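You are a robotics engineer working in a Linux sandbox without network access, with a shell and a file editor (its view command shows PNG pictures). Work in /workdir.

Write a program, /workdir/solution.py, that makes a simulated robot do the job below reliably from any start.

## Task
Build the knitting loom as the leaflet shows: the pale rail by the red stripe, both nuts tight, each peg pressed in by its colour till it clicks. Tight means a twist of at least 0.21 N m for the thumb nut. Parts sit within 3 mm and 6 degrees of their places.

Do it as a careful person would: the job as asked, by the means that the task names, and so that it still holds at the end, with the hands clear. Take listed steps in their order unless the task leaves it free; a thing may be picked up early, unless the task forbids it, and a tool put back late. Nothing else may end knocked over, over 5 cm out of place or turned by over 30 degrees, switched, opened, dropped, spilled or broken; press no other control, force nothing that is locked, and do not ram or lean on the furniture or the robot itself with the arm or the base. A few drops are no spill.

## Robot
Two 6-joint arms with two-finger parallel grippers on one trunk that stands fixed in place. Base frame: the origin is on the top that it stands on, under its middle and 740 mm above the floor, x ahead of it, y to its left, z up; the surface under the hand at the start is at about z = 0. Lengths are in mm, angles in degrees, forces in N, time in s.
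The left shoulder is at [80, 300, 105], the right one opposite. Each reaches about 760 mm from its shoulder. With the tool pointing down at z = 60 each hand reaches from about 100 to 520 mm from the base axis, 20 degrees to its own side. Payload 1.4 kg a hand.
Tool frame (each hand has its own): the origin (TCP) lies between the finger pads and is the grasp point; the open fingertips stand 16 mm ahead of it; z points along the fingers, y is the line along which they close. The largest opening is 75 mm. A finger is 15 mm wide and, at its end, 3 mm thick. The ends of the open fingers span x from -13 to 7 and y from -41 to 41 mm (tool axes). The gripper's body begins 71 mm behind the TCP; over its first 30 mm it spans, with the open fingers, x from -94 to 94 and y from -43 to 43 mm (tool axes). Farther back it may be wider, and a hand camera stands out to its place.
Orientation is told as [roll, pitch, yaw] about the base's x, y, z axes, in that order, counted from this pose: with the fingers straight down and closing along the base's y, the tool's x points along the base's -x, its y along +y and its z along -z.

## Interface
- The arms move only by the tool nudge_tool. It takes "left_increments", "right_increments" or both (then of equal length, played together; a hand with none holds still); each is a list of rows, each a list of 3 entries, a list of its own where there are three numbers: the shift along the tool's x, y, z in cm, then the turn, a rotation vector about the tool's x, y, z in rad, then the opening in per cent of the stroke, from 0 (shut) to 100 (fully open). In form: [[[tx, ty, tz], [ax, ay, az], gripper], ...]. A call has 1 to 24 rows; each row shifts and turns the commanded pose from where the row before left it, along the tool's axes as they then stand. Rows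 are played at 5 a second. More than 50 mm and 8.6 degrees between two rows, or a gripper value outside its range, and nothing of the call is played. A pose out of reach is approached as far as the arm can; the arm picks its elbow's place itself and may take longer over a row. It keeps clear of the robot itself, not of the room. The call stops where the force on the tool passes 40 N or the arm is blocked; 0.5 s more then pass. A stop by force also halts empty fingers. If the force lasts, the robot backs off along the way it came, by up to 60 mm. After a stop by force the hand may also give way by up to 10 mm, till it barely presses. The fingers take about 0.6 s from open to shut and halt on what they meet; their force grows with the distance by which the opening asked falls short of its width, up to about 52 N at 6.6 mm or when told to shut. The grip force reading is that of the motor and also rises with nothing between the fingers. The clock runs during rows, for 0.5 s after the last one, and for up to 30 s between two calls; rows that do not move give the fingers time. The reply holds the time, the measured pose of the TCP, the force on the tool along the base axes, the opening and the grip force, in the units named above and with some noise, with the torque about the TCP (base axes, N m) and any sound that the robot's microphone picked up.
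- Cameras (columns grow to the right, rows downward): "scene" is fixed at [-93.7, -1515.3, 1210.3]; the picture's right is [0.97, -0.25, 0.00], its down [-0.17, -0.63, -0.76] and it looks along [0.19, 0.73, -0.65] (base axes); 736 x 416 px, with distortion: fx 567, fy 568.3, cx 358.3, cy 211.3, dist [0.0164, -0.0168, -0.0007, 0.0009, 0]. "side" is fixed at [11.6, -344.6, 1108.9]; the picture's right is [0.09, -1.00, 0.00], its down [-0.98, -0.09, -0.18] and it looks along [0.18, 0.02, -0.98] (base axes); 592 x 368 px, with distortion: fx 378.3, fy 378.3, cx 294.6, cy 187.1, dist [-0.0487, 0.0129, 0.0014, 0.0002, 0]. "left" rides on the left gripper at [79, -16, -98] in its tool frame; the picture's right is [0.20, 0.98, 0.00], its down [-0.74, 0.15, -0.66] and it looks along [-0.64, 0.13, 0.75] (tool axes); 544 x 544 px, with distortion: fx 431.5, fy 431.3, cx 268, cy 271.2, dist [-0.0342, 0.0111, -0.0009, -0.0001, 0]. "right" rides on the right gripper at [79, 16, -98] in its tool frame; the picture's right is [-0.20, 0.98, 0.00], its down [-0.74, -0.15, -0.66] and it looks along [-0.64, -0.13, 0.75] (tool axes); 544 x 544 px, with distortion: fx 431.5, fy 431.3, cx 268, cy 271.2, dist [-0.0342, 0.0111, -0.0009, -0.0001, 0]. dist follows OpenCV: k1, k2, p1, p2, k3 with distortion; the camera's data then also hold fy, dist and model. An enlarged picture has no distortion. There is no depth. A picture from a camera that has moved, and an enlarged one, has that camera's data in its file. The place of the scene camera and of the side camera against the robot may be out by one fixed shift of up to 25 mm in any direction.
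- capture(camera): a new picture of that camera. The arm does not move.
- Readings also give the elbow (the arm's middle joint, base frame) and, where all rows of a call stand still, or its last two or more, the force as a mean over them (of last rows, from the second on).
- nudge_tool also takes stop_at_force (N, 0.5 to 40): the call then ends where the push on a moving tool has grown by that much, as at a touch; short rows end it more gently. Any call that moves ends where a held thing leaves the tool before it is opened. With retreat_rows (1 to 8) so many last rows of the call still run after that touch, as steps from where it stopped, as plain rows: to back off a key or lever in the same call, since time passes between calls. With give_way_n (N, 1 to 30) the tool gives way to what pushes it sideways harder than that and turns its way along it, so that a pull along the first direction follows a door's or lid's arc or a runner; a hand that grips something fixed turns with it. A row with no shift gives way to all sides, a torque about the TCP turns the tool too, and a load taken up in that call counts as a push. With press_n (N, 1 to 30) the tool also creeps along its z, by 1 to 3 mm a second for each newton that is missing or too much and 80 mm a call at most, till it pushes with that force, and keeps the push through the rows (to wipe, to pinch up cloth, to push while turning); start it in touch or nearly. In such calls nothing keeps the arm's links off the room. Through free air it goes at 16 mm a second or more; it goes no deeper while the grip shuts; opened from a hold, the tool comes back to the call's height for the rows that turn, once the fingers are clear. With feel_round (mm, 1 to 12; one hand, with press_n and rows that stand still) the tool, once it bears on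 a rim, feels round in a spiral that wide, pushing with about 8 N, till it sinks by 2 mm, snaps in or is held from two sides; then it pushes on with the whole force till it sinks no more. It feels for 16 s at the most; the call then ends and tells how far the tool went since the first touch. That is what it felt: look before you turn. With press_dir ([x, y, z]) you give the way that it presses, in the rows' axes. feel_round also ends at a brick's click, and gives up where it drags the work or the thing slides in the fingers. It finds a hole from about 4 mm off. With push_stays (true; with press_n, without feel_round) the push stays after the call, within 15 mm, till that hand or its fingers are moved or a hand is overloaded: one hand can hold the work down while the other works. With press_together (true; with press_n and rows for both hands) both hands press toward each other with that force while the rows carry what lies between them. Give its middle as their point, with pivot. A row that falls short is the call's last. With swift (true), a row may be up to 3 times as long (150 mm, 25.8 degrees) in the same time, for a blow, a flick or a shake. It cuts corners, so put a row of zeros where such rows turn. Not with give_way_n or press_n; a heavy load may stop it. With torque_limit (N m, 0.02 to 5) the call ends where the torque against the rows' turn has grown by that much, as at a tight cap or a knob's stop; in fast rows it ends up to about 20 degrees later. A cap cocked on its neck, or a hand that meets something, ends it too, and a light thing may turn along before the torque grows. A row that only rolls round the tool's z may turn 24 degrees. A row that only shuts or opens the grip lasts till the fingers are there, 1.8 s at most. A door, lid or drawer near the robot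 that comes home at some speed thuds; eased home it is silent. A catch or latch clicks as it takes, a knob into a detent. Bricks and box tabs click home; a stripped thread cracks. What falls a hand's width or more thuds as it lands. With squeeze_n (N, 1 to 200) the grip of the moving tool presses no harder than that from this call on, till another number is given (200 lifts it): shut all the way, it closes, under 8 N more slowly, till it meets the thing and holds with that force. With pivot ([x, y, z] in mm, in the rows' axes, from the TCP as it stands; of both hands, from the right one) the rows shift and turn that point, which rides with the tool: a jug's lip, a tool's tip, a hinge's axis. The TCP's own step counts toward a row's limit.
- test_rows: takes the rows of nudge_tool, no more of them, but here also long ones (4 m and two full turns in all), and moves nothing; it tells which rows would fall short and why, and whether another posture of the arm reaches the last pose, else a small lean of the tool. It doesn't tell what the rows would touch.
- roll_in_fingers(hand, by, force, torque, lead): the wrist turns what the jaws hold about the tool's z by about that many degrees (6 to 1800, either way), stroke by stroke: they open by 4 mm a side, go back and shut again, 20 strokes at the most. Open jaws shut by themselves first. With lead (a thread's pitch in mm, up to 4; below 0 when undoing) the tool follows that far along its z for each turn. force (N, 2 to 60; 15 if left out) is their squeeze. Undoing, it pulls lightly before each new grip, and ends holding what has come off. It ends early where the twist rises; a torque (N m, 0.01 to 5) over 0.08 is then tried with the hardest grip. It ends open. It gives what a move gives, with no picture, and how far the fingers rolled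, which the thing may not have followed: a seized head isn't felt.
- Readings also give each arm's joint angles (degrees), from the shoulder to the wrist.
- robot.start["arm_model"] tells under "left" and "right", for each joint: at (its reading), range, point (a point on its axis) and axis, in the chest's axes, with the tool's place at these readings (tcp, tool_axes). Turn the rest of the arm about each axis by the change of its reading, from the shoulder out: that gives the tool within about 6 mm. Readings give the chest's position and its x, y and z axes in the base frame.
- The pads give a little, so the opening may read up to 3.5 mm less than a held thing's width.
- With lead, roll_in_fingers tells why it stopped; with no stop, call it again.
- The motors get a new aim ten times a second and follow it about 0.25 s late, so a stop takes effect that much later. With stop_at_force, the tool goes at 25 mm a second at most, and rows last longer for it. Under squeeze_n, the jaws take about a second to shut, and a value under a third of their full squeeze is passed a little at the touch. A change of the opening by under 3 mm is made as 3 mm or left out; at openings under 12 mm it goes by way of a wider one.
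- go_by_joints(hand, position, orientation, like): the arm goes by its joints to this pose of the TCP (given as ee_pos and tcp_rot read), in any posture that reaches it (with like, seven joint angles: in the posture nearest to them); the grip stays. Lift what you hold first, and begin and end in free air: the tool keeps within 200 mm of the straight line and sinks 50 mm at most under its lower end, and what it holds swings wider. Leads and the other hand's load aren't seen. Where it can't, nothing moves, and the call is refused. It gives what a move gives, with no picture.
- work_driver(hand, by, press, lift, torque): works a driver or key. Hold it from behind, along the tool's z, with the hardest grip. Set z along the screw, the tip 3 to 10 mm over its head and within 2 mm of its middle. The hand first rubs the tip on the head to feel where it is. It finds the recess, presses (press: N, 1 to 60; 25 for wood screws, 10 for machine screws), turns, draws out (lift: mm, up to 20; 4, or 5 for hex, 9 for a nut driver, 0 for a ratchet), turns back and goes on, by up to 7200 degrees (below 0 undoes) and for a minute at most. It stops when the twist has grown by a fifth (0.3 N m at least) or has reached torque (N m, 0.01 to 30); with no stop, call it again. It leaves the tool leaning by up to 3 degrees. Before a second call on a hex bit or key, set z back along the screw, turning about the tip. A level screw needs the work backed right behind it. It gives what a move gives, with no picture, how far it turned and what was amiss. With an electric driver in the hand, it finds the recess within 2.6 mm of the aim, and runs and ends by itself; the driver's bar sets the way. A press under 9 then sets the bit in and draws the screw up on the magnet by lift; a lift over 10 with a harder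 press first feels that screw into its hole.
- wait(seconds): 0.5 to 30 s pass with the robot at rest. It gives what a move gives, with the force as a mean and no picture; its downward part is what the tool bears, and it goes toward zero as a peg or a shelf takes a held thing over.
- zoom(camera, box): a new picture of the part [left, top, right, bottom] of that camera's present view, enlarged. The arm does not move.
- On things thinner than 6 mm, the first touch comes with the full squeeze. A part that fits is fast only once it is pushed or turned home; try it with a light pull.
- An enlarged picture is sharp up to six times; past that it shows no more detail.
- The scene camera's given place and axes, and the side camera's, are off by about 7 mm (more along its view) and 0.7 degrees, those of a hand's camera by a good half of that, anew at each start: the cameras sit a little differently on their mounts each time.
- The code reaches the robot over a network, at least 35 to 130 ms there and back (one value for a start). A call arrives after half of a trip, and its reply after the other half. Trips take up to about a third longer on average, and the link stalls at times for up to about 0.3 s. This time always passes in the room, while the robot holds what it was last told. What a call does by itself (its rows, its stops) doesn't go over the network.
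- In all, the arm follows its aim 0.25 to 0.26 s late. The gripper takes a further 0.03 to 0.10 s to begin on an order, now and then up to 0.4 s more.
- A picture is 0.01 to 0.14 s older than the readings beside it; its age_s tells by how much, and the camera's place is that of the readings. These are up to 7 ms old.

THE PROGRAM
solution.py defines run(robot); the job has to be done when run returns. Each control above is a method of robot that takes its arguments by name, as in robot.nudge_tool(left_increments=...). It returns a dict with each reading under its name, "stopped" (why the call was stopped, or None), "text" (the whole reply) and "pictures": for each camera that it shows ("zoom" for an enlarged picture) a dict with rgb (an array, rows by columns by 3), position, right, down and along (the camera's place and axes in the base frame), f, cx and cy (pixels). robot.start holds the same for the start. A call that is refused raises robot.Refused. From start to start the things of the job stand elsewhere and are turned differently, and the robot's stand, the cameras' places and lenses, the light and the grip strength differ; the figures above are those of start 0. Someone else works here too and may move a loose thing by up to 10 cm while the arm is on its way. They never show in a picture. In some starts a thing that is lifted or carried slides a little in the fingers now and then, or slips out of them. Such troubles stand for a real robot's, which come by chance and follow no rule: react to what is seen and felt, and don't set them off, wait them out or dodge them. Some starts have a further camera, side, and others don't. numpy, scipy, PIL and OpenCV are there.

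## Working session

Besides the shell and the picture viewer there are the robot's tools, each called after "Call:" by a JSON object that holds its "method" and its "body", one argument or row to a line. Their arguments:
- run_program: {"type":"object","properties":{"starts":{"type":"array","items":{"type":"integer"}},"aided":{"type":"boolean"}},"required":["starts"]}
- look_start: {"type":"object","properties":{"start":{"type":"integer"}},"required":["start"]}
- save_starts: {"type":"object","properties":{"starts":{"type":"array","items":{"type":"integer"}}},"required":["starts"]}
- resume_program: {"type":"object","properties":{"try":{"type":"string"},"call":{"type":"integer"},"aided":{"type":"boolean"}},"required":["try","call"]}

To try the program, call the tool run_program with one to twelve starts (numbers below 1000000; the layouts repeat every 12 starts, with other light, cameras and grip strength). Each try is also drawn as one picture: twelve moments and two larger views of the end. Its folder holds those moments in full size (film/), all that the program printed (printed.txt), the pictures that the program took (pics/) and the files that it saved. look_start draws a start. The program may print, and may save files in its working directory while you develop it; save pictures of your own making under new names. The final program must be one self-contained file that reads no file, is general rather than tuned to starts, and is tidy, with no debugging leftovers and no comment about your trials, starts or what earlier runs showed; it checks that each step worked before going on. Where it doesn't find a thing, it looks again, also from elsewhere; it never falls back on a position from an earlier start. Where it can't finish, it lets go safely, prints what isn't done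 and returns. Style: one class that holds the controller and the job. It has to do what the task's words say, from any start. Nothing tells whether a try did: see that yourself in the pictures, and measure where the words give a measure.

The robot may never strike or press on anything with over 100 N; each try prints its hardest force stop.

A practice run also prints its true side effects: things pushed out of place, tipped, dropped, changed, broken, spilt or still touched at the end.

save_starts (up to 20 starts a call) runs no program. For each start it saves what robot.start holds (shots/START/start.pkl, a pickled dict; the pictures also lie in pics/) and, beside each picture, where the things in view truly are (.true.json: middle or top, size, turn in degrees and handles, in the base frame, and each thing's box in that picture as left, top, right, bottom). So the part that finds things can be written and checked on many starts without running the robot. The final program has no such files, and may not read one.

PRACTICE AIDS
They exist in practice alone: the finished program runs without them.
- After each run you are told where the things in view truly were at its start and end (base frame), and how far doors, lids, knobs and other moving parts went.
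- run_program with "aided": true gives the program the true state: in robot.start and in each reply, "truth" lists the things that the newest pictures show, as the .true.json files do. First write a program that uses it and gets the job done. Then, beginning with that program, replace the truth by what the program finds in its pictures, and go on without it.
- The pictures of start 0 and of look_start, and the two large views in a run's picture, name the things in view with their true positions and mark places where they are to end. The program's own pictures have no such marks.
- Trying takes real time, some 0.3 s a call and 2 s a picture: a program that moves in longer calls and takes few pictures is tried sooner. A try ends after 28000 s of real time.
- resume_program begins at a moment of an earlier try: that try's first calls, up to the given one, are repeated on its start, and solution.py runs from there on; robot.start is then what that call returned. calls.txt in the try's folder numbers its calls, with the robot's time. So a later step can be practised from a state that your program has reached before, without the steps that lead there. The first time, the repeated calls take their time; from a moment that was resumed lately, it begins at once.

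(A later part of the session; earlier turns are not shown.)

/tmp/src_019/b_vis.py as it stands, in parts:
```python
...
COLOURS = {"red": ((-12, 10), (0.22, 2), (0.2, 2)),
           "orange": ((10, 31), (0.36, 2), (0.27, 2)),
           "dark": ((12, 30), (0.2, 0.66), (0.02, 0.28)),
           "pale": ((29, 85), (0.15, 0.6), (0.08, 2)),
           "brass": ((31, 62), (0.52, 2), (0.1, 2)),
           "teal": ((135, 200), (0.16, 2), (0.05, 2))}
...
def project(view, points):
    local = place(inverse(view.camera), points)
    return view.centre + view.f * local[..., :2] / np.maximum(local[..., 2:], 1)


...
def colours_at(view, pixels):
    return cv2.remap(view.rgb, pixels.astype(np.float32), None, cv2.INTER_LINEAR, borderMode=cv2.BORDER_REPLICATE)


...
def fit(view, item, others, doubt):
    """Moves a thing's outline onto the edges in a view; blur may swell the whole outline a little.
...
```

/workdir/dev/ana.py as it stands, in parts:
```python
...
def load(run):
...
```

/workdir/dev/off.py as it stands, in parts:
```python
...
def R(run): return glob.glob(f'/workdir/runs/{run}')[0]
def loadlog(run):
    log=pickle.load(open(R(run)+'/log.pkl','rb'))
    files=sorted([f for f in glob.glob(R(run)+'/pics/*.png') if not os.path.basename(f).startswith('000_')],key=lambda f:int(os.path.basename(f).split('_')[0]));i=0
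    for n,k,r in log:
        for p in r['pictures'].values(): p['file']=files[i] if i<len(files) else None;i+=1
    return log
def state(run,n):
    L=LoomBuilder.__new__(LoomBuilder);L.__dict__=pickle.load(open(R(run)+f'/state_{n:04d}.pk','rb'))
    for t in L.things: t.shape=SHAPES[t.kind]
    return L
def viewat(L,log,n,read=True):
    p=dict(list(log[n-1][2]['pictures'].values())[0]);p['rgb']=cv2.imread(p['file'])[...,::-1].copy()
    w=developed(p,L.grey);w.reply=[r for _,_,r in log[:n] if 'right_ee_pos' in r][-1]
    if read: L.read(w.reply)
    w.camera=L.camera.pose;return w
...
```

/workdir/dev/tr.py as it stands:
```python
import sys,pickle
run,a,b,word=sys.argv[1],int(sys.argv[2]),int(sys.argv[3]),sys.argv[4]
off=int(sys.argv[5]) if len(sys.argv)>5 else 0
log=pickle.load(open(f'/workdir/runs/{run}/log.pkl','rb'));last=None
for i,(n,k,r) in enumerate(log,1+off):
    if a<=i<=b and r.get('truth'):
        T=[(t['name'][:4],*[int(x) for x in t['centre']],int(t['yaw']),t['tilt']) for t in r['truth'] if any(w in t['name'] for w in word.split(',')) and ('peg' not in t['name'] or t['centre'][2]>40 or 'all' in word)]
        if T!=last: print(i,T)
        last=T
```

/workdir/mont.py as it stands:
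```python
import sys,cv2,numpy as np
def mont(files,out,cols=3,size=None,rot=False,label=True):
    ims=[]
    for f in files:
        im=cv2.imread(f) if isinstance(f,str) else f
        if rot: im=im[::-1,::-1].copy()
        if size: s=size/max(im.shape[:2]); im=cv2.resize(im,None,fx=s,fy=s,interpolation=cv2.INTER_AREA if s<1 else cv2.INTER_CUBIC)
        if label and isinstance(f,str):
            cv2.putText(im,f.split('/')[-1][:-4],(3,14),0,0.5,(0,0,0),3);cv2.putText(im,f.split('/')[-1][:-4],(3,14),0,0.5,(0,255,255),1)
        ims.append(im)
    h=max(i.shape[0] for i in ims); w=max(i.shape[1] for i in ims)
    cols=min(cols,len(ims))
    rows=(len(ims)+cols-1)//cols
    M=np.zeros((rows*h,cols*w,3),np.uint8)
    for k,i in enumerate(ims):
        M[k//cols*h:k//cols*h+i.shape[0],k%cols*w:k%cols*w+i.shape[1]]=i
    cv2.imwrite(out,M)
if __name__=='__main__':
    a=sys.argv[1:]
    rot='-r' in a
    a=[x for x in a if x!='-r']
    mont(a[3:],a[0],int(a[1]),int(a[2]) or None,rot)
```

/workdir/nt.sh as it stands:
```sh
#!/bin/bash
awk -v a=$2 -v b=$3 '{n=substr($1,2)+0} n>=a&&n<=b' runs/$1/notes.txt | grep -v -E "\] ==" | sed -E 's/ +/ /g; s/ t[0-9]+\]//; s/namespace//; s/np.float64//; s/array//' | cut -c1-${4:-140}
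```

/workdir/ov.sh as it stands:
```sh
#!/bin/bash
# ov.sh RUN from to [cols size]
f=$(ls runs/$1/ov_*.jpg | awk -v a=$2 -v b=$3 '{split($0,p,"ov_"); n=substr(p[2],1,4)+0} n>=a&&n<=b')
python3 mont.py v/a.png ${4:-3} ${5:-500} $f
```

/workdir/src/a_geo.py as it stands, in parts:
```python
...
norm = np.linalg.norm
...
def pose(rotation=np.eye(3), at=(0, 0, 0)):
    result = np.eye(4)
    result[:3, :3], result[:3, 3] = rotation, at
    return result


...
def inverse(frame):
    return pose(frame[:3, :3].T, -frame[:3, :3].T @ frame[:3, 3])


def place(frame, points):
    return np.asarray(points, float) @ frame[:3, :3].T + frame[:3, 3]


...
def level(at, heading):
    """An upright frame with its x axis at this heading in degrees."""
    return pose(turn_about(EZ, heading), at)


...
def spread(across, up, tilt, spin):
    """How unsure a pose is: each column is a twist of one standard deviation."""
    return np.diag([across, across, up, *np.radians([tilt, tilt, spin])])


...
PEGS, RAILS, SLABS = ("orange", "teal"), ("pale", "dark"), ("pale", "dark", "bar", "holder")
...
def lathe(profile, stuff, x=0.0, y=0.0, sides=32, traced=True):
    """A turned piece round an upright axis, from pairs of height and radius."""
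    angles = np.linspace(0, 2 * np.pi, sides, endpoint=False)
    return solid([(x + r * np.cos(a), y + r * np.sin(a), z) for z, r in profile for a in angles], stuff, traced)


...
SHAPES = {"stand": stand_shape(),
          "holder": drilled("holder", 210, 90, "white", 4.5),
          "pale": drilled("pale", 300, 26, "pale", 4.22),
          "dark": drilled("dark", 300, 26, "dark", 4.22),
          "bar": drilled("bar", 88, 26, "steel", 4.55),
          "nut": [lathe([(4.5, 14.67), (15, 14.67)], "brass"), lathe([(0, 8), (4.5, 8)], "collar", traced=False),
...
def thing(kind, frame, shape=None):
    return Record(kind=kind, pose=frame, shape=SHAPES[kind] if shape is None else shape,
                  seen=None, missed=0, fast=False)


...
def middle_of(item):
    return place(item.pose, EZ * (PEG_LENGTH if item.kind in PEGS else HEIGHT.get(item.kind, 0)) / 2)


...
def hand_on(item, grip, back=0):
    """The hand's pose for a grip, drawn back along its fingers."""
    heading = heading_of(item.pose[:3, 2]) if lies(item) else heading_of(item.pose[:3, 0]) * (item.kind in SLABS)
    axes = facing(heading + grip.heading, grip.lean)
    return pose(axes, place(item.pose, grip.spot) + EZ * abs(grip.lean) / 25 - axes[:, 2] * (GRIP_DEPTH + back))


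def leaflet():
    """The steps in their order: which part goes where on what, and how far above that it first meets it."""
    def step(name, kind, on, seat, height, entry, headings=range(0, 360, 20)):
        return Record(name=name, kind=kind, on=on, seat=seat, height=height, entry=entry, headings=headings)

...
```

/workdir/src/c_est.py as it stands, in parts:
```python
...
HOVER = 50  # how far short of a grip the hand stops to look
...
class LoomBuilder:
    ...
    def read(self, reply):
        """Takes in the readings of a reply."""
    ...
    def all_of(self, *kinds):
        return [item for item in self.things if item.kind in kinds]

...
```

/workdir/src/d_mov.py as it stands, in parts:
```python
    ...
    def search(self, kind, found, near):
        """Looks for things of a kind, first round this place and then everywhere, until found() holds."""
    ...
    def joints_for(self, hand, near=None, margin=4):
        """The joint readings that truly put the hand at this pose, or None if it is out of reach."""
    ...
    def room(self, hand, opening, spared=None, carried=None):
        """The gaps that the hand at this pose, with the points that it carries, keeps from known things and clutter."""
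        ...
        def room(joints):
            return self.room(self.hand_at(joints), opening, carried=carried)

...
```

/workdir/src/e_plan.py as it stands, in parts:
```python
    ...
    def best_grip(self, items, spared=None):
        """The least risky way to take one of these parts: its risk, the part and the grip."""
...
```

View /workdir/v/a.png

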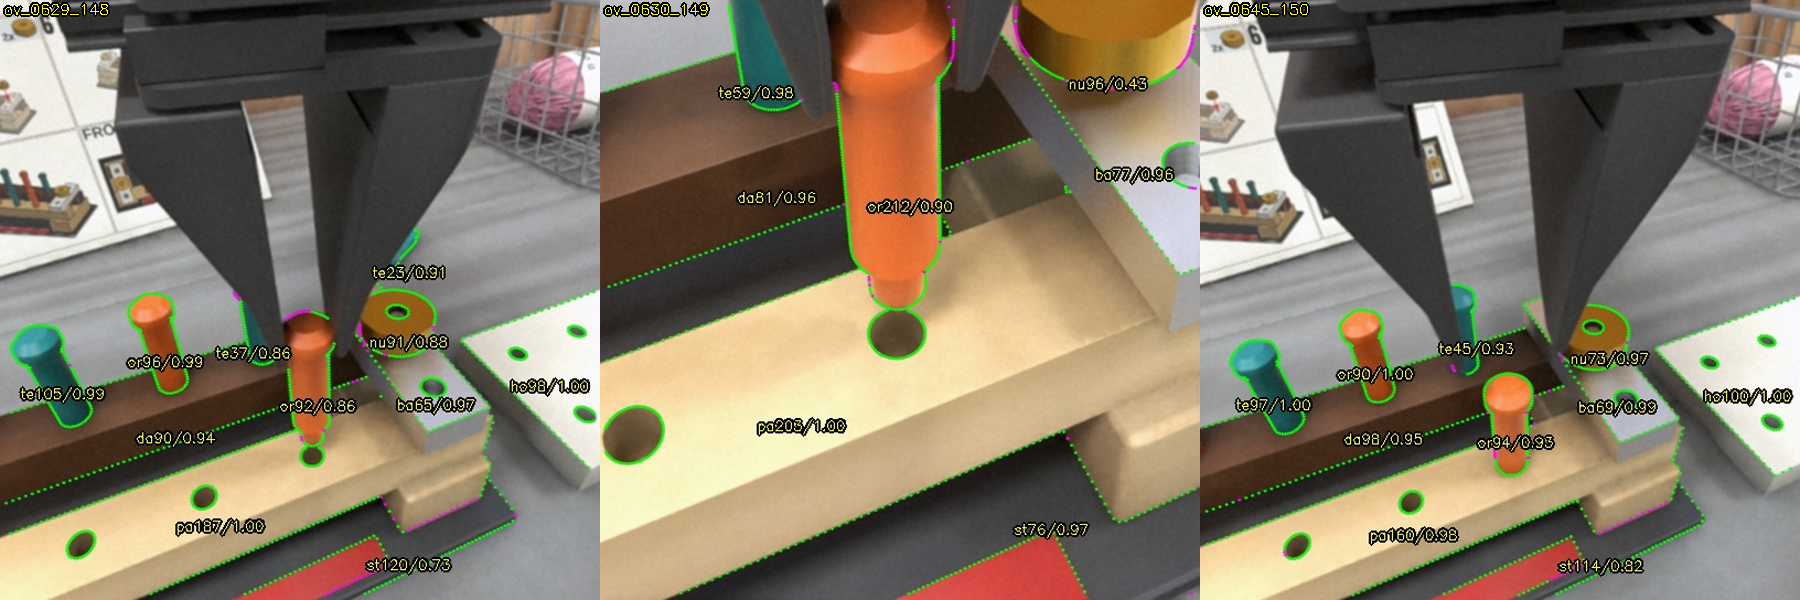

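```bash
cd /workdir && cat > dev/t13.py <<'P'
exec(open('/workdir/dev/off.py').read())
for s in (123,124,125,126,127,128):
    fs=sorted(glob.glob(R(f'023_start{s}')+'/state_*.pk'))
    for f in (fs[6],fs[24]):
        L=state(f'023_start{s}',int(f[-7:-3]))
        print(s,f[-7:-3],[(t.kind[:3],t.local[:3,3].round(1).tolist(),round(57.3*t.local[1,2],1)) for t in L.things if t.parent.kind=='stand' and t.kind!='nut'],[round(t.local[2,3],1) for t in L.all_of('nut')],[round(t.local[2,3],1) for t in L.things if t.parent.kind=='holder'])
P
python3 dev/t13.py | sed 's/np.float64//g'
```

```text
123 0117 [('pal', [0.4, -28.3, 34.1], (-0.3)), ('dar', [0.3, 27.6, 34.0], (-0.2))] [(-0.0), (-0.0)] [(6.4), (6.2), (6.1), (6.0)]
123 0564 [('pal', [0.5, -28.4, 34.1], (-0.2)), ('dar', [0.4, 27.6, 34.1], (-0.3)), ('bar', [129.7, -0.8, 56.4], (0.0)), ('bar', [-130.6, 0.6, 56.5], (-0.1))] [(70.5), (70.4)] []
124 0115 [('pal', [0.1, -28.5, 34.8], (-0.5)), ('dar', [-0.2, 27.6, 34.9], (-0.2))] [(-0.0), (0.0)] [(5.9), (6.1), (6.1)]
124 0524 [('pal', [-0.1, -28.5, 34.3], (-0.2)), ('dar', [-0.6, 27.6, 34.2], (-0.1)), ('bar', [129.4, -0.8, 56.4], (-0.1)), ('bar', [-129.4, -0.8, 56.4], (-0.2))] [(70.9), (70.5)] []
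125 0121 [('pal', [0.4, -28.3, 34.6], (-0.2)), ('dar', [0.0, 27.5, 34.5], (-0.0))] [(-0.0), (0.0)] [(6.0), (6.0), (6.0)]
125 0561 [('pal', [0.3, -28.4, 34.4], (0.1)), ('dar', [-0.2, 27.3, 34.2], (-0.0)), ('bar', [-130.6, -0.4, 56.5], (-0.2)), ('bar', [130.1, 0.5, 56.4], (-0.2))] [(70.1), (70.4)] [(6.1)]
126 0118 [('pal', [0.0, -28.4, 34.4], (-0.5)), ('dar', [0.2, 27.5, 34.5], (-0.3))] [(-0.0), (-0.0)] [(6.0)]
126 0431 [('pal', [0.1, -28.5, 34.3], (-0.3)), ('dar', [0.3, 27.5, 34.1], (-0.2)), ('bar', [129.9, -0.8, 56.5], (-0.1)), ('bar', [-130.1, -0.1, 56.5], (-0.2))] [(70.8), (71.0)] []
127 0115 [('pal', [-0.4, -27.9, 34.7], (-0.6)), ('dar', [-0.3, 27.7, 34.7], (-0.2))] [(-0.0), (-0.0)] [(6.0), (5.9)]
127 0539 [('pal', [-0.6, -28.0, 34.4], (-0.1)), ('dar', [-0.6, 27.7, 34.2], (-0.0)), ('bar', [-130.0, -0.7, 56.6], (-0.1)), ('bar', [129.9, 0.4, 56.5], (-0.1))] [(70.0), (70.6)] []
128 0119 [('pal', [-0.5, -28.3, 34.4], (-0.6)), ('dar', [0.1, 27.8, 34.4], (-0.1))] [(-0.0), (0.0)] [(6.1), (5.9), (6.0), (6.0)]
128 0496 [('pal', [-0.0, -28.5, 33.4], (-0.0)), ('bar', [129.8, -0.2, 56.4], (-0.1)), ('dar', [-0.0, 27.8, 34.2], (-0.2)), ('bar', [-130.4, -0.6, 56.4], (0.0))] [(70.5), (70.6)] [(6.0), (5.9), (6.1)]
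```

```bash
cd /workdir && cat > dev/st.py <<'P'
import re,glob,sys,collections,numpy as np
np.set_printoptions(precision=2,suppress=True)
A=collections.defaultdict(list);F=collections.defaultdict(list)
for d in sorted(g for r in sys.argv[1:] for g in glob.glob(f'/workdir/runs/{r}_start*')):
    L=[l for l in open(d+'/notes.txt') if 'surprise' not in l];fm=0
    for i,l in enumerate(L[:-1]):
        if 'STEP' in l: step=l.split('STEP ')[1].strip();key=('peg '+step.split()[-2]) if 'peg' in step else step.split()[-1]
        m=re.search(r'\] in (\w+) \[(.*)\] (\S+)',l)
        if m and not(re.search(r'\] in ',L[i+1]) and int(L[i+1][1:].split()[0])==int(l[1:].split()[0])+1):
            v=np.array(m[2].split(),float);e={'rail':30,'bar':26}.get(key,12);A[key].append([*v[:3],v[2]<e-2]);fm=0
        if ' press ' in l: fm=max(fm,float(l.split()[-1]))
        if 'snap' in l: F[d[-3:]].append(round(fm))
for k,v in A.items():
    v=np.array(v);g=v[:,3]>0;print(k,g.sum(),'of',len(v),'in',v[g,:2].mean(0),v[g,:2].std(0),'missed',v[~g,:3].round(1).tolist()[:14])
print(dict(F))
P
python3 dev/st.py 023; ./nt.sh 023_start122 165 200; python3 dev/tr.py 023_start122 175 195 nut
```

```text
rail 24 of 24 in [-0.44  0.17] [0.54 0.43] missed []
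bar 24 of 24 in [0.05 0.35] [0.54 0.49] missed []
nut 7 of 19 in [-0.91 -0.34] [0.5  0.31] missed [[-0.2, 0.1, 10.6], [1.0, 0.5, 11.0], [0.8, 0.1, 11.3], [-0.5, 1.3, 11.1], [0.5, 0.2, 10.6], [0.8, -0.0, 10.3], [-0.0, -0.0, 11.0], [-0.1, -0.3, 11.1], [0.3, -0.1, 10.8], [1.3, -0.3, 10.9], [-0.3, -1.5, 10.5], [0.6, 0.6, 10.7]]
peg dark 43 of 44 in [-0.17  0.03] [0.39 0.49] missed [[1.0, 0.6, 10.7]]
peg pale 19 of 19 in [0.31 0.06] [0.42 0.46] missed []
{'120': [14, 12, 14, 16, 14, 15], '123': [15, 12, 15, 15, 16, 15, 12, 13, 16, 17], '124': [14, 14, 14, 12, 14, 13], '125': [15, 12, 15, 12, 12, 14, 15, 13, 16, 13], '126': [14, 16, 12, 10, 13, 15], '127': [16, 14, 13, 13, 14, 14], '128': [14, 15, 12, 14, 13, 12, 15, 15, 12], '130': [13, 12, 12, 12, 14, 14]}
[166 left bar True True [-0.14 -0.48 0.19 0.14 -0.14 -0.07]
[166 STEP left thumb nut
[166 pick nut [273.15 17.1 7.49] (spot=([ 0., 0., 12.]), heading=40, width=29.5, lean=0, opening=43.5, direct=True, cost=(0.0))
[175 at grip [ 0.09 -0.64 -0.96 -0.16 0.05 -0.1 ] [-1.2, -0.2, 0.9]
[178 held 28.8 [-0.44 -0.32 8.41] [-0. 0. -1.]
[189 in nut [ 0.96 0.52 10.95 -0.14 -0.08] 6.0
[193 nut False [-130. -0. 80.94] [-0.19 -1.7 0.13 -0.4 0.06 -1.18]
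[193 TROUBLE the left thumb nut doesn't show on its stud
[198 nut False [-130. -0. 80.94] [ 0.03 -0.84 0.91 -0.01 -0.17 -0.51]
[198 TROUBLE the left thumb nut doesn't show on its stud
175 [('thum', 285, 22, 8, -54, 0)]
176 [('thum', 285, 23, 8, -54, 0)]
177 [('thum', 286, 24, 35, -54, 0)]
178 [('thum', 286, 23, 35, -54, 0)]
179 [('thum', 282, -120, 109, 38, 0)]
181 [('thum', 281, -122, 97, 39, 1)]
182 [('thum', 282, -121, 98, 39, 0)]
185 [('thum', 280, -121, 97, 39, 0)]
186 [('thum', 281, -121, 98, 38, 1)]
187 [('thum', 280, -123, 94, 38, 1)]
188 [('thum', 282, -121, 93, 38, 1)]
189 [('thum', 281, -122, 90, 38, 1)]
190 [('thum', 274, -124, 90, -164, 1)]
191 [('thum', 281, -162, 15, 166, 180)]
```

```bash
cd /workdir && ./nt.sh 023_start131 180 212 170; python3 dev/tr.py 023_start131 180 212 nut;  python3 - <<'P'
import pickle
log=pickle.load(open('/workdir/runs/023_start131/log.pkl','rb'))
for i in range(192,197): r=log[i-1][2];print(i,r['right_width'],r['right_joint angles'],r['right_force'],r['right_gripper_force'])
P
./ov.sh 023_start131 184 195 3 500
```

```text
[180 in bar [ 0.68 -0.39 20.79 0.1 0.13] -0.6
[181 down [ 0.4 -0.76 -0.56 0.2 0.12] 5.7
[185 left bar True True [ 0.45 -0.65 0.09 0.07 0. -0.24]
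[185 STEP left thumb nut
[185 pick nut [ 57.99 143.04 7.49] (spot=([ 0., 0., 12.]), heading=20, width=29.5, lean=0, opening=43.5, direct=True, cost=(0.0))
[189 !! nudge_tool ["right hand out of reach, approached as far as the arm can: row 2 (row 2: the arm would meet the robot's body; short by 10.0 mm and 0.0 degrees)"]
[194 !! nudge_tool ["right hand out of reach, approached as far as the arm can: row 1 (row 1: the arm would meet the robot's body; short by 3.0 mm and 0.0 degrees)"]
[194 at grip [-0.62 0.16 13.07 -0.01 0.08 0.07] [0.6, 1.4, 1.4]
[195 TROUBLE the fingers missed a nut part
[198 pick nut [ 58.05 143.05 7.48] (spot=([ 0., 0., 12.]), heading=20, width=29.5, lean=0, opening=43.5, direct=True, cost=(0.0))
[202 !! nudge_tool ["right hand out of reach, approached as far as the arm can: row 3 (row 3: the arm would meet the robot's body; short by 8.0 mm and 0.0 degrees)"]
[207 !! nudge_tool ["right hand out of reach, approached as far as the arm can: row 1 (row 1: the arm would meet the robot's body; short by 4.0 mm and 0.0 degrees)"]
[207 at grip [ 0.82 -0.46 12.97 -0.19 -0.12 -0.23] [-1.0, -1.5, 0.2]
[208 TROUBLE the fingers missed a nut part
[211 pick nut [ 58.03 143.09 7.47] (spot=([ 0., 0., 12.]), heading=20, width=29.5, lean=0, opening=43.5, direct=True, cost=(0.0))
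180 [('thum', 64, 140, 8, -83, 0)]Traceback (most recent call last):
  File "<stdin>", line 3, in <module>
KeyError: 'right_width'
```

View /workdir/v/a.png

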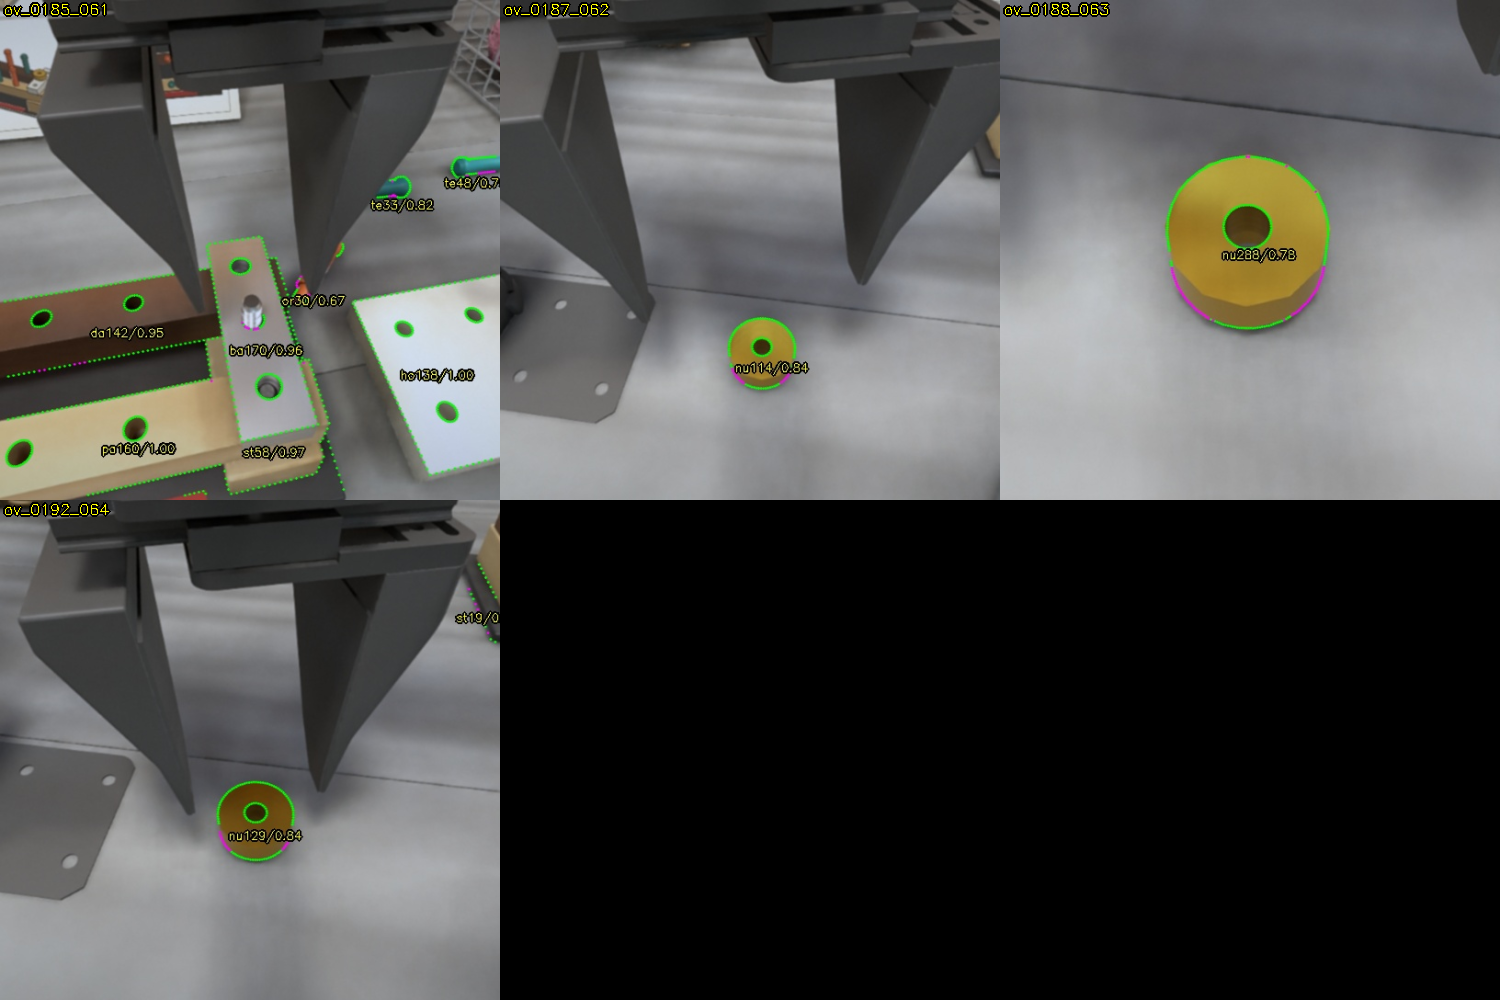

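```bash
cd /workdir && cat > dev/t14.py <<'P'
exec(open('/workdir/dev/off.py').read())
ims=[]
for run in ('023_start123','023_start125'):
    log=loadlog(run);fs=sorted(glob.glob(R(run)+'/state_*.pk'));best=[]
    for f in fs[1:]:
        n=int(f[-7:-3])
        if log[n-1][0]!='capture': continue
        L=state(run,n);L.lens.camera=L.camera.pose
        for t in L.all_of('nut'):
            d=middle_of(t)-L.camera.pose[:3,3];u=project(L.lens,middle_of(t))
            if t.seen and (u>45).all() and (u<500).all(): best.append((-d[2]/norm(d)+norm(d)/1500,n,u,norm(d),np.degrees(np.arcsin(-d[2]/norm(d)))))
    for _,n,u,d,e in sorted(best,key=lambda b:b[0])[:4]:
        w=viewat(state(run,n),log,n);s=int(431*44/d);c=cv2.getRectSubPix(w.rgb[...,::-1].clip(0,1).__mul__(255).astype(np.uint8),(s,s),tuple(map(float,u)))[::-1,::-1]
        ims.append(cv2.resize(c,(330,330),interpolation=cv2.INTER_CUBIC));print(run,n,round(d),round(e))
cv2.imwrite('/workdir/v/a.png',np.vstack([np.hstack(ims[:4]),np.hstack(ims[4:])]))
P
python3 dev/t14.py; grep -h -A12 '"thumb nut"' shots/0/pics/000_side.true.json | tr -d ' \n' | cut -c1-300
```

```text
023_start123 76 349 29
023_start123 106 345 30
023_start123 153 181 38
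023_start123 845 222 38
023_start125 760 230 36
023_start125 892 227 38
023_start125 206 226 39
023_start125 693 204 44
{"time_s":0.0,"things":[{"name":"knittingloomstand","centre":[275.0,-252.0,41.0],"size":[320.0,120.0,82.0],"yaw":-93.0,"tilt":0,"foot_top_z":[0.0,82.0],"box":[214,142,326,196]},{"name":"palerail","centre":[386.0,-237.0,11.0],"size":[300.0,26.0,22.0],"yaw":-91.0,"tilt":0,"foot_top_z":[0.0,22.0],"box"
```

View /workdir/v/a.png

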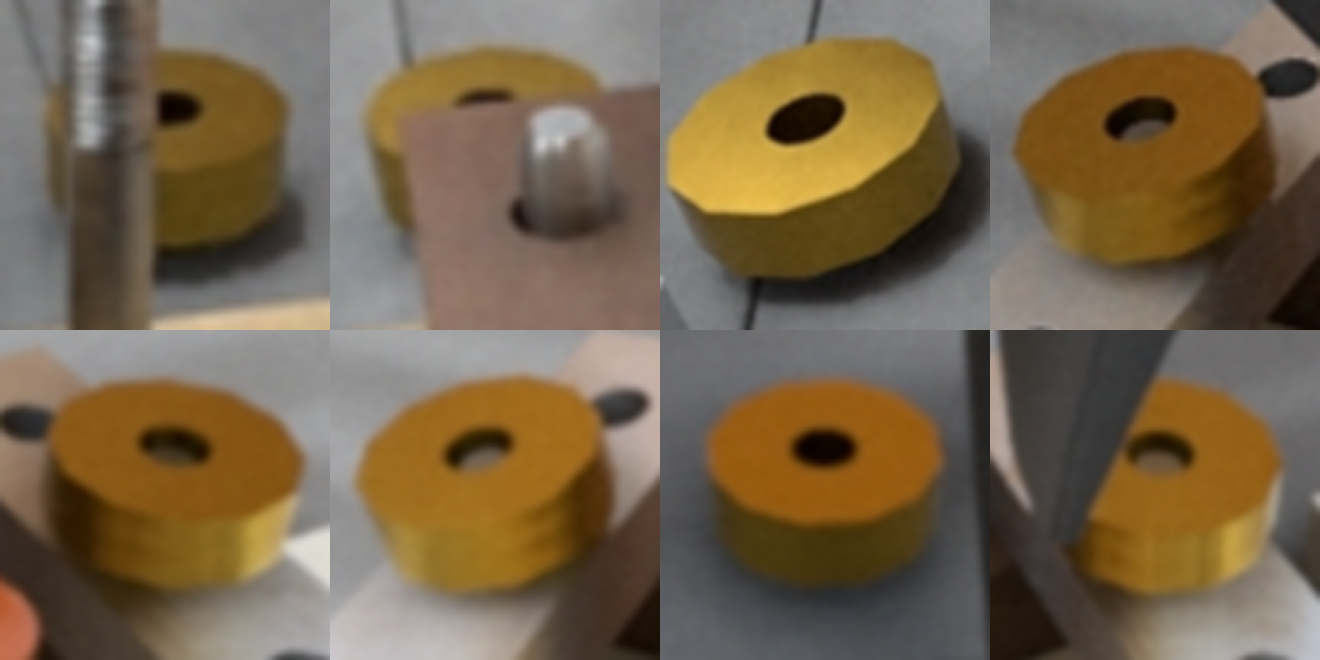

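```bash
cd /workdir && cat > dev/t14.py <<'P'
exec(open('/workdir/dev/off.py').read())
import re
D=[]
for s in range(120,132):
    run=f'023_start{s}';log=loadlog(run)
    for m in list(re.finditer(r'\[(\d+) t\d+\] pick nut \[(.*?)\]',open(R(run)+'/notes.txt').read()))[:2]:
        n=int(m[1]);L=state(run,n);t=min(L.all_of('nut'),key=lambda t:norm(middle_of(t)-np.array(m[2].split(),float)))
        if log[n+2][0]!='zoom': continue
        w=viewat(L,log,n+3);D.append((w,t.pose.copy()))
for r,zl,b in ((14.67,4.5,4.35),(14.83,4.5,4.35),(14.83,5,4.35),(14.83,4,4.35),(14.83,4,4.2),(14.83,5,4.2)):
    sh=[lathe([(zl,r),(15,r)],"brass"),SHAPES['nut'][1],lathe([(15,b),(15.02,b)],"bore")];O=[]
    for w,P in D:
        f=fit(w,thing('nut',P,sh),[],spread(3,3,0.1,0))
        if f.count and f.share>.5:
            g=f.found&(abs(f.misses)<3);z=place(inverse(f.pose),f.points)[:,2]
            O.append([f.pose[2,3],f.share,f.swell,np.sqrt((f.misses[g]**2).mean()),f.misses[g&(f.stuff=='bore')].mean(),f.misses[g&(z<6)].mean(),f.found[z<6].mean()])
    print(r,zl,b,len(O),np.nanmedian(O,0),np.nanstd(O,0)[:1])
P
python3 dev/t14.py 2>&1 | grep -v -i warn
```

```text
14.67 4.5 4.35 21 [-1.02  0.76 -0.08  0.97 -0.03  0.08  0.42] [0.65]
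14.83 4.5 4.35 21 [-2.46  0.77  0.06  0.91  0.08  0.09  0.41] [0.75]
14.83 5 4.35 21 [-1.61  0.76 -0.04  0.92  0.02  0.5   0.41] [0.85]
14.83 4 4.35 21 [-2.84  0.76  0.05  0.98  0.09 -0.83  0.44] [0.65]
14.83 4 4.2 21 [-2.93  0.76  0.07  1.08  0.87 -0.37  0.43] [0.73]
14.83 5 4.2 21 [-1.91  0.76  0.19  0.99  0.72  0.14  0.41] [0.82]
```

```bash
cd /workdir && python3 - <<'P'
s=open('dev/t14.py').read()
s=s[:s.index('for r,zl,b in')]+'''
for w,P in D[::2]:
    f=fit(w,thing('nut',P),[],spread(3,3,0.1,0));z=place(inverse(f.pose),f.points)[:,2];U=project(w,f.points);o=[]
    for m in (z<6,(z>6)&(f.stuff=='brass')):
        c=cv2.cvtColor(np.maximum(colours_at(w,(U-2*f.normals)[m][None]),1e-3),cv2.COLOR_RGB2HSV)[0];o+=[np.percentile(c,(15,85),axis=0).T.ravel(),round(f.found[m].mean(),2)]
    print(*o)
for col in (((31, 62), (0.52, 2), (0.1, 2)),((26, 62), (0.42, 2), (0.07, 2)),((24, 62), (0.33, 2), (0.05, 2))):
  COLOURS['brass']=col
  for r,zl,b in ((14.67,4.5,4.35),(14.55,4.5,4.35),(14.67,5,4.35)):
'''+s[s.index('    sh=[lathe'):]
open('dev/t14.py','w').write(s)
P
python3 dev/t14.py 2>&1 | grep -v -i warn
```

```text
[35.6  39.3   0.29  0.56  0.31  0.37] 0.42 [34.95 37.04  0.78  0.86  0.39  0.47] 1.0
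[36.68 41.53  0.36  0.69  0.31  0.36] 0.69 [33.09 34.11  0.83  0.9   0.53  0.56] 0.92
[36.18 39.4   0.28  0.56  0.45  0.49] 0.46 [37.4  39.39  0.73  0.8   0.55  0.61] 1.0
[35.56 39.03  0.26  0.54  0.39  0.44] 0.35 [35.82 39.3   0.75  0.81  0.47  0.52] 0.99
[36.13 40.82  0.31  0.67  0.32  0.45] 0.66 [40.17 46.22  0.57  0.69  0.53  0.68] 0.92
[35.72 39.47  0.25  0.54  0.35  0.48] 0.38 [39.03 42.18  0.67  0.76  0.45  0.58] 1.0
[36.61 39.74  0.3   0.55  0.38  0.47] 0.41 [35.78 39.13  0.73  0.82  0.48  0.56] 1.0
[37.43 41.21  0.55  0.81  0.27  0.37] 0.62 [31.69 34.67  0.44  0.8   0.38  0.41] 0.87
[38.04 42.06  0.45  0.75  0.27  0.36] 0.81 [34.46 35.8   0.42  0.88  0.36  0.55] 0.85
[36.84 39.8   0.27  0.56  0.37  0.51] 0.4 [36.94 39.45  0.73  0.83  0.32  0.49] 0.98
[38.67 40.25  0.29  0.51  0.47  0.53] 0.34 [45.08 52.47  0.58  0.68  0.66  0.73] 1.0
14.67 4.5 4.35 21 [-1.02  0.76 -0.08  0.97 -0.03  0.08  0.42] [0.65]
14.55 4.5 4.35 21 [ 0.2   0.75 -0.16  0.99 -0.12  0.14  0.42] [0.66]
14.67 5 4.35 21 [-0.12  0.76 -0.19  0.96 -0.11  0.6   0.4 ] [0.72]
14.67 4.5 4.35 21 [-1.02  0.82 -0.09  0.98 -0.03  0.23  0.64] [0.65]
14.55 4.5 4.35 21 [ 0.23  0.83 -0.17  1.   -0.12  0.26  0.64] [0.66]
14.67 5 4.35 21 [-0.22  0.82 -0.2   0.99 -0.11  0.51  0.63] [0.7]
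14.67 4.5 4.35 21 [-0.96  0.88 -0.09  1.   -0.03  0.24  0.79] [0.66]
14.55 4.5 4.35 21 [ 0.27  0.88 -0.14  1.01 -0.13  0.25  0.78] [0.67]
14.67 5 4.35 21 [-0.22  0.88 -0.19  1.   -0.12  0.53  0.78] [0.69]
```

```bash
cd /workdir && ./nt.sh 023_start128 345 385 150 | grep -v surprise;  python3 dev/tr.py 023_start128 355 385 nut;  ./nt.sh 023_start128 900 966 170 | grep -v -E "press|surprise"; ./ov.sh 023_start128 945 960 3 500
```

```text
[346 held 28.1 [ 1.76 -0.36 11.68] [-0.48 0. -0.88]
[346 put down [179.64 67.27 23.25]
[353 pick nut [183.12 69.77 7.51] (spot=([ 0., 0., 12.]), heading=40, width=29.5, lean=0, opening=43.5, direct=True, cost=(0.0))
[361 at grip [-0.47 0.31 -1.3 0.01 -0.13 0.29] [1.2, -0.7, 1.3]
[363 !! nudge_tool ['stopped in row 3 (right hand): the held thing left the tool; the commanded pose is now the measured one']
[363 TROUBLE stopped in row 3 (right hand): the held thing left the tool; the commanded pose is now the measured one
[368 pick nut [181.65 71.59 7.5 ] (spot=([ 0., 0., 12.]), heading=40, width=29.5, lean=0, opening=43.5, direct=True, cost=(0.0))
[380 at grip [ 1.33 0.25 1.33 0.03 -0.16 -0.05] [0.1, -1.7, 2.4]
[383 held 28.7 [ 1.25 -0.25 10.69] [-0.01 -0. -1. ]
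355 [('thum', 281, -70, 77, 170, 0)]
[902 held 14.9 [ 0.39 0.55 10.01] [ 0.95 0.05 -0.31]
[902 put down [ 403.85 -485.14 18.35]
[909 pick teal [ 391.76 -504.78 6.85] (spot=([ 0., 0., 51.]), heading=0, width=16, lean=0, opening=30, direct=True, cost=(0.0))
[919 at grip [0.51 0.66 0.01 0.14 0.12 0.27] [2.3, -0.4, 7.3]
[922 held 14.9 [1.26 0.3 9.64] [-1. 0.02 -0.05]
[924 swivel [80. 0. 0.] [1.19 0.32 9.73] [-1. 0.02 -0.05]
[927 sw [-0.94 3.92 -1.22 0.15 -0.17 -0.21] 15.2 [4.8, -0.8, 0.0]
[928 sw [ 0.69 2.23 -1.15 0.32 0.27 -0.47] 15.5 [1.7, -0.1, -3.3]
[929 sw [ 1.54 3.28 -1.2 0.46 -0.57 -0.41] 15.5 [6.1, -0.3, -0.2]
[930 sw [ 3.98 3.14 -0.24 0.29 -1.04 -0.39] 15.2 [4.7, -0.3, 0.9]
[931 sw [ 3.53 2.28 -0.61 0.29 -1.45 -0.49] 15.5 [5.1, 0.2, 1.1]
[932 sw [ 0.07 2.1 -1.47 0.1 0.06 -0.33] 15.2 [-3.8, -0.3, -1.4]
[934 swivelled 14.9 [ 1.02 0.03 10.17] [-0.16 -0.01 -0.99]
[944 in teal [-0.71 -0.38 10.3 0.22 0.01] 0.2
[945 in teal [-0.08 -0.34 8.84 0.12 0. ] 3.0
[953 !! nudge_tool ['heard: snap']
[957 left teal True True [-0.02 -0.06 0.97 -0.82 -0.25 -0. ]
[957 STEP peg 5 of the pale rail
[957 pick orange [ 136.71 -273.86 6.84] (spot=([ 0., 0., 34.]), heading=0, width=12.5, lean=-28, opening=26.5, direct=False, cost=(0.9333333333333333))
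[958 !! nudge_tool ['stopped in row 6 (right hand): the force on the tool passed its limit at 65 N (the readings are from after the stop); the commanded pose is now the m
[958 TROUBLE stopped in row 6 (right hand): the force on the tool passed its limit at 65 N (the readings are from after the stop); the commanded pose is now the measured 
[961 pick orange [ 136.71 -273.86 6.84] (spot=([ 0., 0., 34.]), heading=0, width=12.5, lean=-28, opening=26.5, direct=False, cost=(0.9333333333333333))
[962 !! nudge_tool ['heard: pop', 'stopped in row 6 (right hand): the force on the tool passed its limit at 74 N (the readings are from after the stop); the commanded pos
[962 TROUBLE stopped in row 6 (right hand): the force on the tool passed its limit at 74 N (the readings are from after the stop); the commanded pose is now the measured 
[965 pick orange [ 136.71 -273.86 6.84] (spot=([ 0., 0., 34.]), heading=0, width=12.5, lean=-28, opening=26.5, direct=False, cost=(0.9333333333333333))
[966 !! nudge_tool ['stopped in row 5 (right hand): the force on the tool passed its limit at 49 N (the readings are from after the stop); the commanded pose is now the m
[966 TROUBLE stopped in row 5 (right hand): the force on the tool passed its limit at 49 N (the readings are from after the stop); the commanded pose is now the measured 
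```

View /workdir/v/a.png

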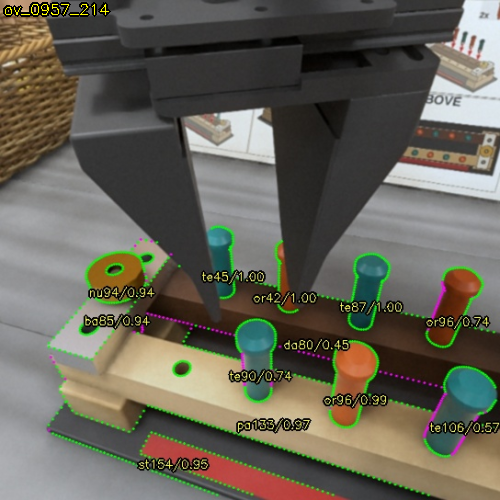

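```bash
cd /workdir && cat > dev/t15.py <<'P'
exec(open('/workdir/dev/off.py').read())
def ghost(L):
    st=L.all_of('stand')[0];G={'stand':st};out=[]
    for s in leaflet():
        t=thing(s.kind,G[s.on].pose@level((*s.seat,s.height),s.headings[0]));G[s.kind]=t;out.append(t)
    return out
def desc(L,t):
    r,_,g=L.best_grip([t])
    if g is None: return 'none'
    return f"{r:.1f} sp{g.spot[2]:.0f} h{g.heading} l{g.lean} gap{L.room(hand_on(t,g),g.opening,t)[0]:.0f}/{L.room(hand_on(t,g,HOVER),75,t)[0]:.0f} j{L.joints_for(hand_on(t,g)).astype(int)}" if r>6 else ''
for s in range(120,132):
    L=state(f'023_start{s}',48);T=L.all_of(*PEGS,'nut','bar');t0=time.time();a=[desc(L,t) for t in T];print(s,len(T),L.arm.points[0].round(),round(time.time()-t0));L.things+=ghost(L)
    for t,x in zip(T,a):
        y=desc(L,t)
        if x or y: print('  ',t.kind,middle_of(t)[:2].round(),x,'|',y if y!=x else '=')
print(L.arm.limits)
P
python3 dev/t15.py | tr -s ' '
```

```text
120 14 [ 60. -300. 64.] 2
 teal [ 357. -608.] 6.2 sp20 h0 l28 gap7/30 j[-40 24 98 31 111 46] | =
121 14 [ 60. -300. 64.] 2
 orange [ 339. -478.] 6.1 sp28 h90 l0 gap6/30 j[-29 26 97 59 90 -22] | =
122 14 [ 60. -300. 64.] 1
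123 14 [ 60. -300. 64.] 3
 teal [ 441. -593.] 8.0 sp20 h0 l28 gap7/30 j[-35 31 91 31 100 13] | =
124 14 [ 60. -300. 64.] 2
 orange [ 142. -387.] 6.1 sp28 h270 l0 gap6/21 j[-58 -21 147 57 92 37] | =
 teal [ 353. -692.] 6.8 sp20 h180 l-28 gap7/29 j[-68 51 65 65 64 94] | =
125 13 [ 60. -300. 64.] 1
126 13 [ 60. -300. 64.] 1
127 13 [ 60. -300. 64.] 2
 orange [ 400. -448.] 6.5 sp28 h270 l0 gap8/30 j[-29 28 94 60 92 70] | =
 teal [ 444. -505.] 8.2 sp20 h0 l0 gap8/30 j[-31 45 66 71 92 49] | =
128 14 [ 60. -300. 64.] 2
 orange [ 137. -274.] 9.4 sp51 h0 l-28 gap3/26 j[ 20 8 132 62 90 -2] | 132.9 sp34 h0 l-28 gap-10/-5 j[ 20 5 136 61 90 -3]
129 14 [ 60. -300. 64.] 3
 orange [ 131. -338.] 8.0 sp51 h0 l-28 gap4/20 j[-58 5 136 61 81 14] | 8.0 sp51 h0 l-28 gap4/17 j[-58 5 136 61 81 14]
 teal [ 323. -727.] 7.2 sp20 h180 l28 gap7/30 j[-54 45 65 47 111 48] | =
 teal [ 301. -605.] 23.5 sp20 h0 l42 gap-0/18 j[-39 14 117 20 125 51] | =
130 14 [ 60. -300. 64.] 3
 teal [ 311. -401.] 7.0 sp28 h90 l0 gap4/30 j[-18 14 113 50 88 -23] | =
131 14 [ 60. -300. 64.] 2
 teal [ 415. -506.] 6.4 sp51 h180 l28 gap8/30 j[-21 24 98 43 116 62] | =
[[-148. -88. 2. -88. 2. -118.]
 [ 173. 118. 175. 88. 178. 118.]]
```

```bash
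cd /workdir && ./nt.sh 023_start130 342 350 110; ./nt.sh 023_start130 545 615 130 | grep -v -E " sw "; python3 dev/tr.py 023_start130 556 606 orange | cut -c1-120 | awk 'NR<22||NR%4==0'; ./ov.sh 023_start130 570 585 4 400
```

```text
[343 held 28.3 [ 0.73 -0.62 12.72] [-0.68 -0. -0.74]
[343 put down [176.2 64.29 22.17]
[344 !! nudge_tool ['stopped in row 6 (right hand): the held thing left the tool; the commanded pose is now th
[344 TROUBLE stopped in row 6 (right hand): the held thing left the tool; the commanded pose is now the measur
[349 pick nut [192.16 125.59 7.5 ] (spot=([ 0., 0., 12.]), heading=0, width=29.5, lean=0, opening=43.5, direct
[548 left teal True True [ 0.04 -0.01 -0.75 0.16 -0.33 -0. ]
[548 STEP peg 4 of the dark rail
[548 pick orange [ 418.75 -443.46 6.89] (spot=([ 0., 0., 51.]), heading=0, width=16, lean=0, opening=30, direct=True, cost=(0.0))
[557 at grip [-0.76 0.5 -1.04 0.18 -0.04 0.1 ] [-0.2, 0.9, 2.3]
[560 held 14.3 [-0.22 -0.31 7.98] [-1. -0.01 -0.05]
[562 swivel [80. 0. 0.] [-0.3 -0.33 8.02] [-1. -0.01 -0.05]
[574 TROUBLE the held part doesn't show in the fingers
[587 in orange [-0.47 -0.25 9.86 0.05 -0.01] -0.2
[588 in orange [ 0.01 -0.28 7.18 -0.04 -0. ] 0.6
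[589 press 5.18 [-0.63 0.53 5.56 0.06 -0. ] [ 0.02 0.2 -0. ] 2.2
[590 press 3.68 [-0.42 -0.44 5.24 0.26 -0.02] [ 0.42 -0.17 -0.04] 7.8
[591 press 2.18 [-0.41 -0.4 4.91 0.45 -0.04] [ 0.56 0.15 -0.05] 10.1
[592 press 0.68 [-0.53 0.47 4.51 0.35 -0.03] [ 0.57 0.46 -0.05] 15.3
[593 press -0.82 [-0.25 -0.39 4.38 0.66 0.05] [ 0.72 0.15 -0.07] 19.1
[594 press -2.32 [-0.32 -0.09 4.08 0.66 0.05] [ 0.48 0.39 -0.05] 21.9
[595 press -3.82 [0.26 0.06 3.19 0.56 0.06] [ 0.3 0.42 -0.03] 23.3
[596 press -5.32 [ 1.39 0.58 1.71 0.36 -0.03] [-0.23 0.34 0.02] 26.3
[597 press -6.82 [ 1.82 0.38 0.06 0.06 -0.01] [-1.43 -0.05 0.12] 25.0
[598 press -8.32 [ 1.92 0.1 -0.4 -0.24 -0.09] [-2.74 -0.3 0.22] 27.5
[599 press -9.82 [ 1.58 -0.29 -0.78 -0.34 -0.09] [-3.93 -0.31 0.31] 31.3
[603 left orange False False [-0. 0.01 4.32 0. -0. 0. ]
[603 pick orange [ 298.66 -195.3 76.22] (spot=([ 0., 0., 51.]), heading=0, width=16, lean=8, opening=30, direct=True, cost=(0.0))
[613 TROUBLE a orange part was not where it had been
556 [('oran', 308, -110, 72, -169, 1)]
561 [('oran', 308, -110, 72, -169, 1), ('oran', 358, -232, 47, 173, 88)]
563 [('oran', 308, -110, 72, -169, 1)]
567 [('oran', 308, -111, 72, -169, 1)]
568 [('oran', 308, -111, 72, -169, 1), ('oran', 330, -229, 42, -177, 18)]
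569 [('oran', 308, -111, 72, -169, 1), ('oran', 327, -229, 43, -175, 3)]
570 [('oran', 308, -111, 72, -169, 1), ('oran', 341, -230, 57, -174, 3)]
571 [('oran', 308, -111, 72, -169, 1), ('oran', 341, -231, 57, -174, 3)]
576 [('oran', 308, -111, 72, -169, 1), ('oran', 345, -230, 86, -174, 4)]
577 [('oran', 308, -111, 72, -169, 1), ('oran', 307, -193, 106, -146, 3)]
578 [('oran', 308, -111, 72, -169, 1), ('oran', 307, -194, 106, -146, 3)]
579 [('oran', 308, -111, 72, -169, 1), ('oran', 305, -192, 100, -144, 6)]
580 [('oran', 308, -111, 72, -169, 1), ('oran', 304, -192, 99, -144, 6)]
583 [('oran', 308, -111, 72, -169, 1), ('oran', 306, -191, 98, -143, 6)]
584 [('oran', 308, -111, 72, -169, 1), ('oran', 308, -191, 97, -142, 6)]
585 [('oran', 308, -111, 72, -169, 1), ('oran', 306, -191, 93, -142, 6)]
586 [('oran', 308, -111, 72, -169, 1), ('oran', 308, -191, 91, -142, 6)]
587 [('oran', 308, -111, 72, -169, 1), ('oran', 307, -191, 88, -142, 6)]
588 [('oran', 308, -111, 72, -169, 1), ('oran', 307, -191, 85, -142, 6)]
589 [('oran', 308, -111, 72, -169, 1), ('oran', 307, -191, 84, -142, 6)]
591 [('oran', 308, -111, 72, -169, 1), ('oran', 307, -191, 84, -142, 5)]
601 [('oran', 308, -111, 72, -169, 0)]
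```

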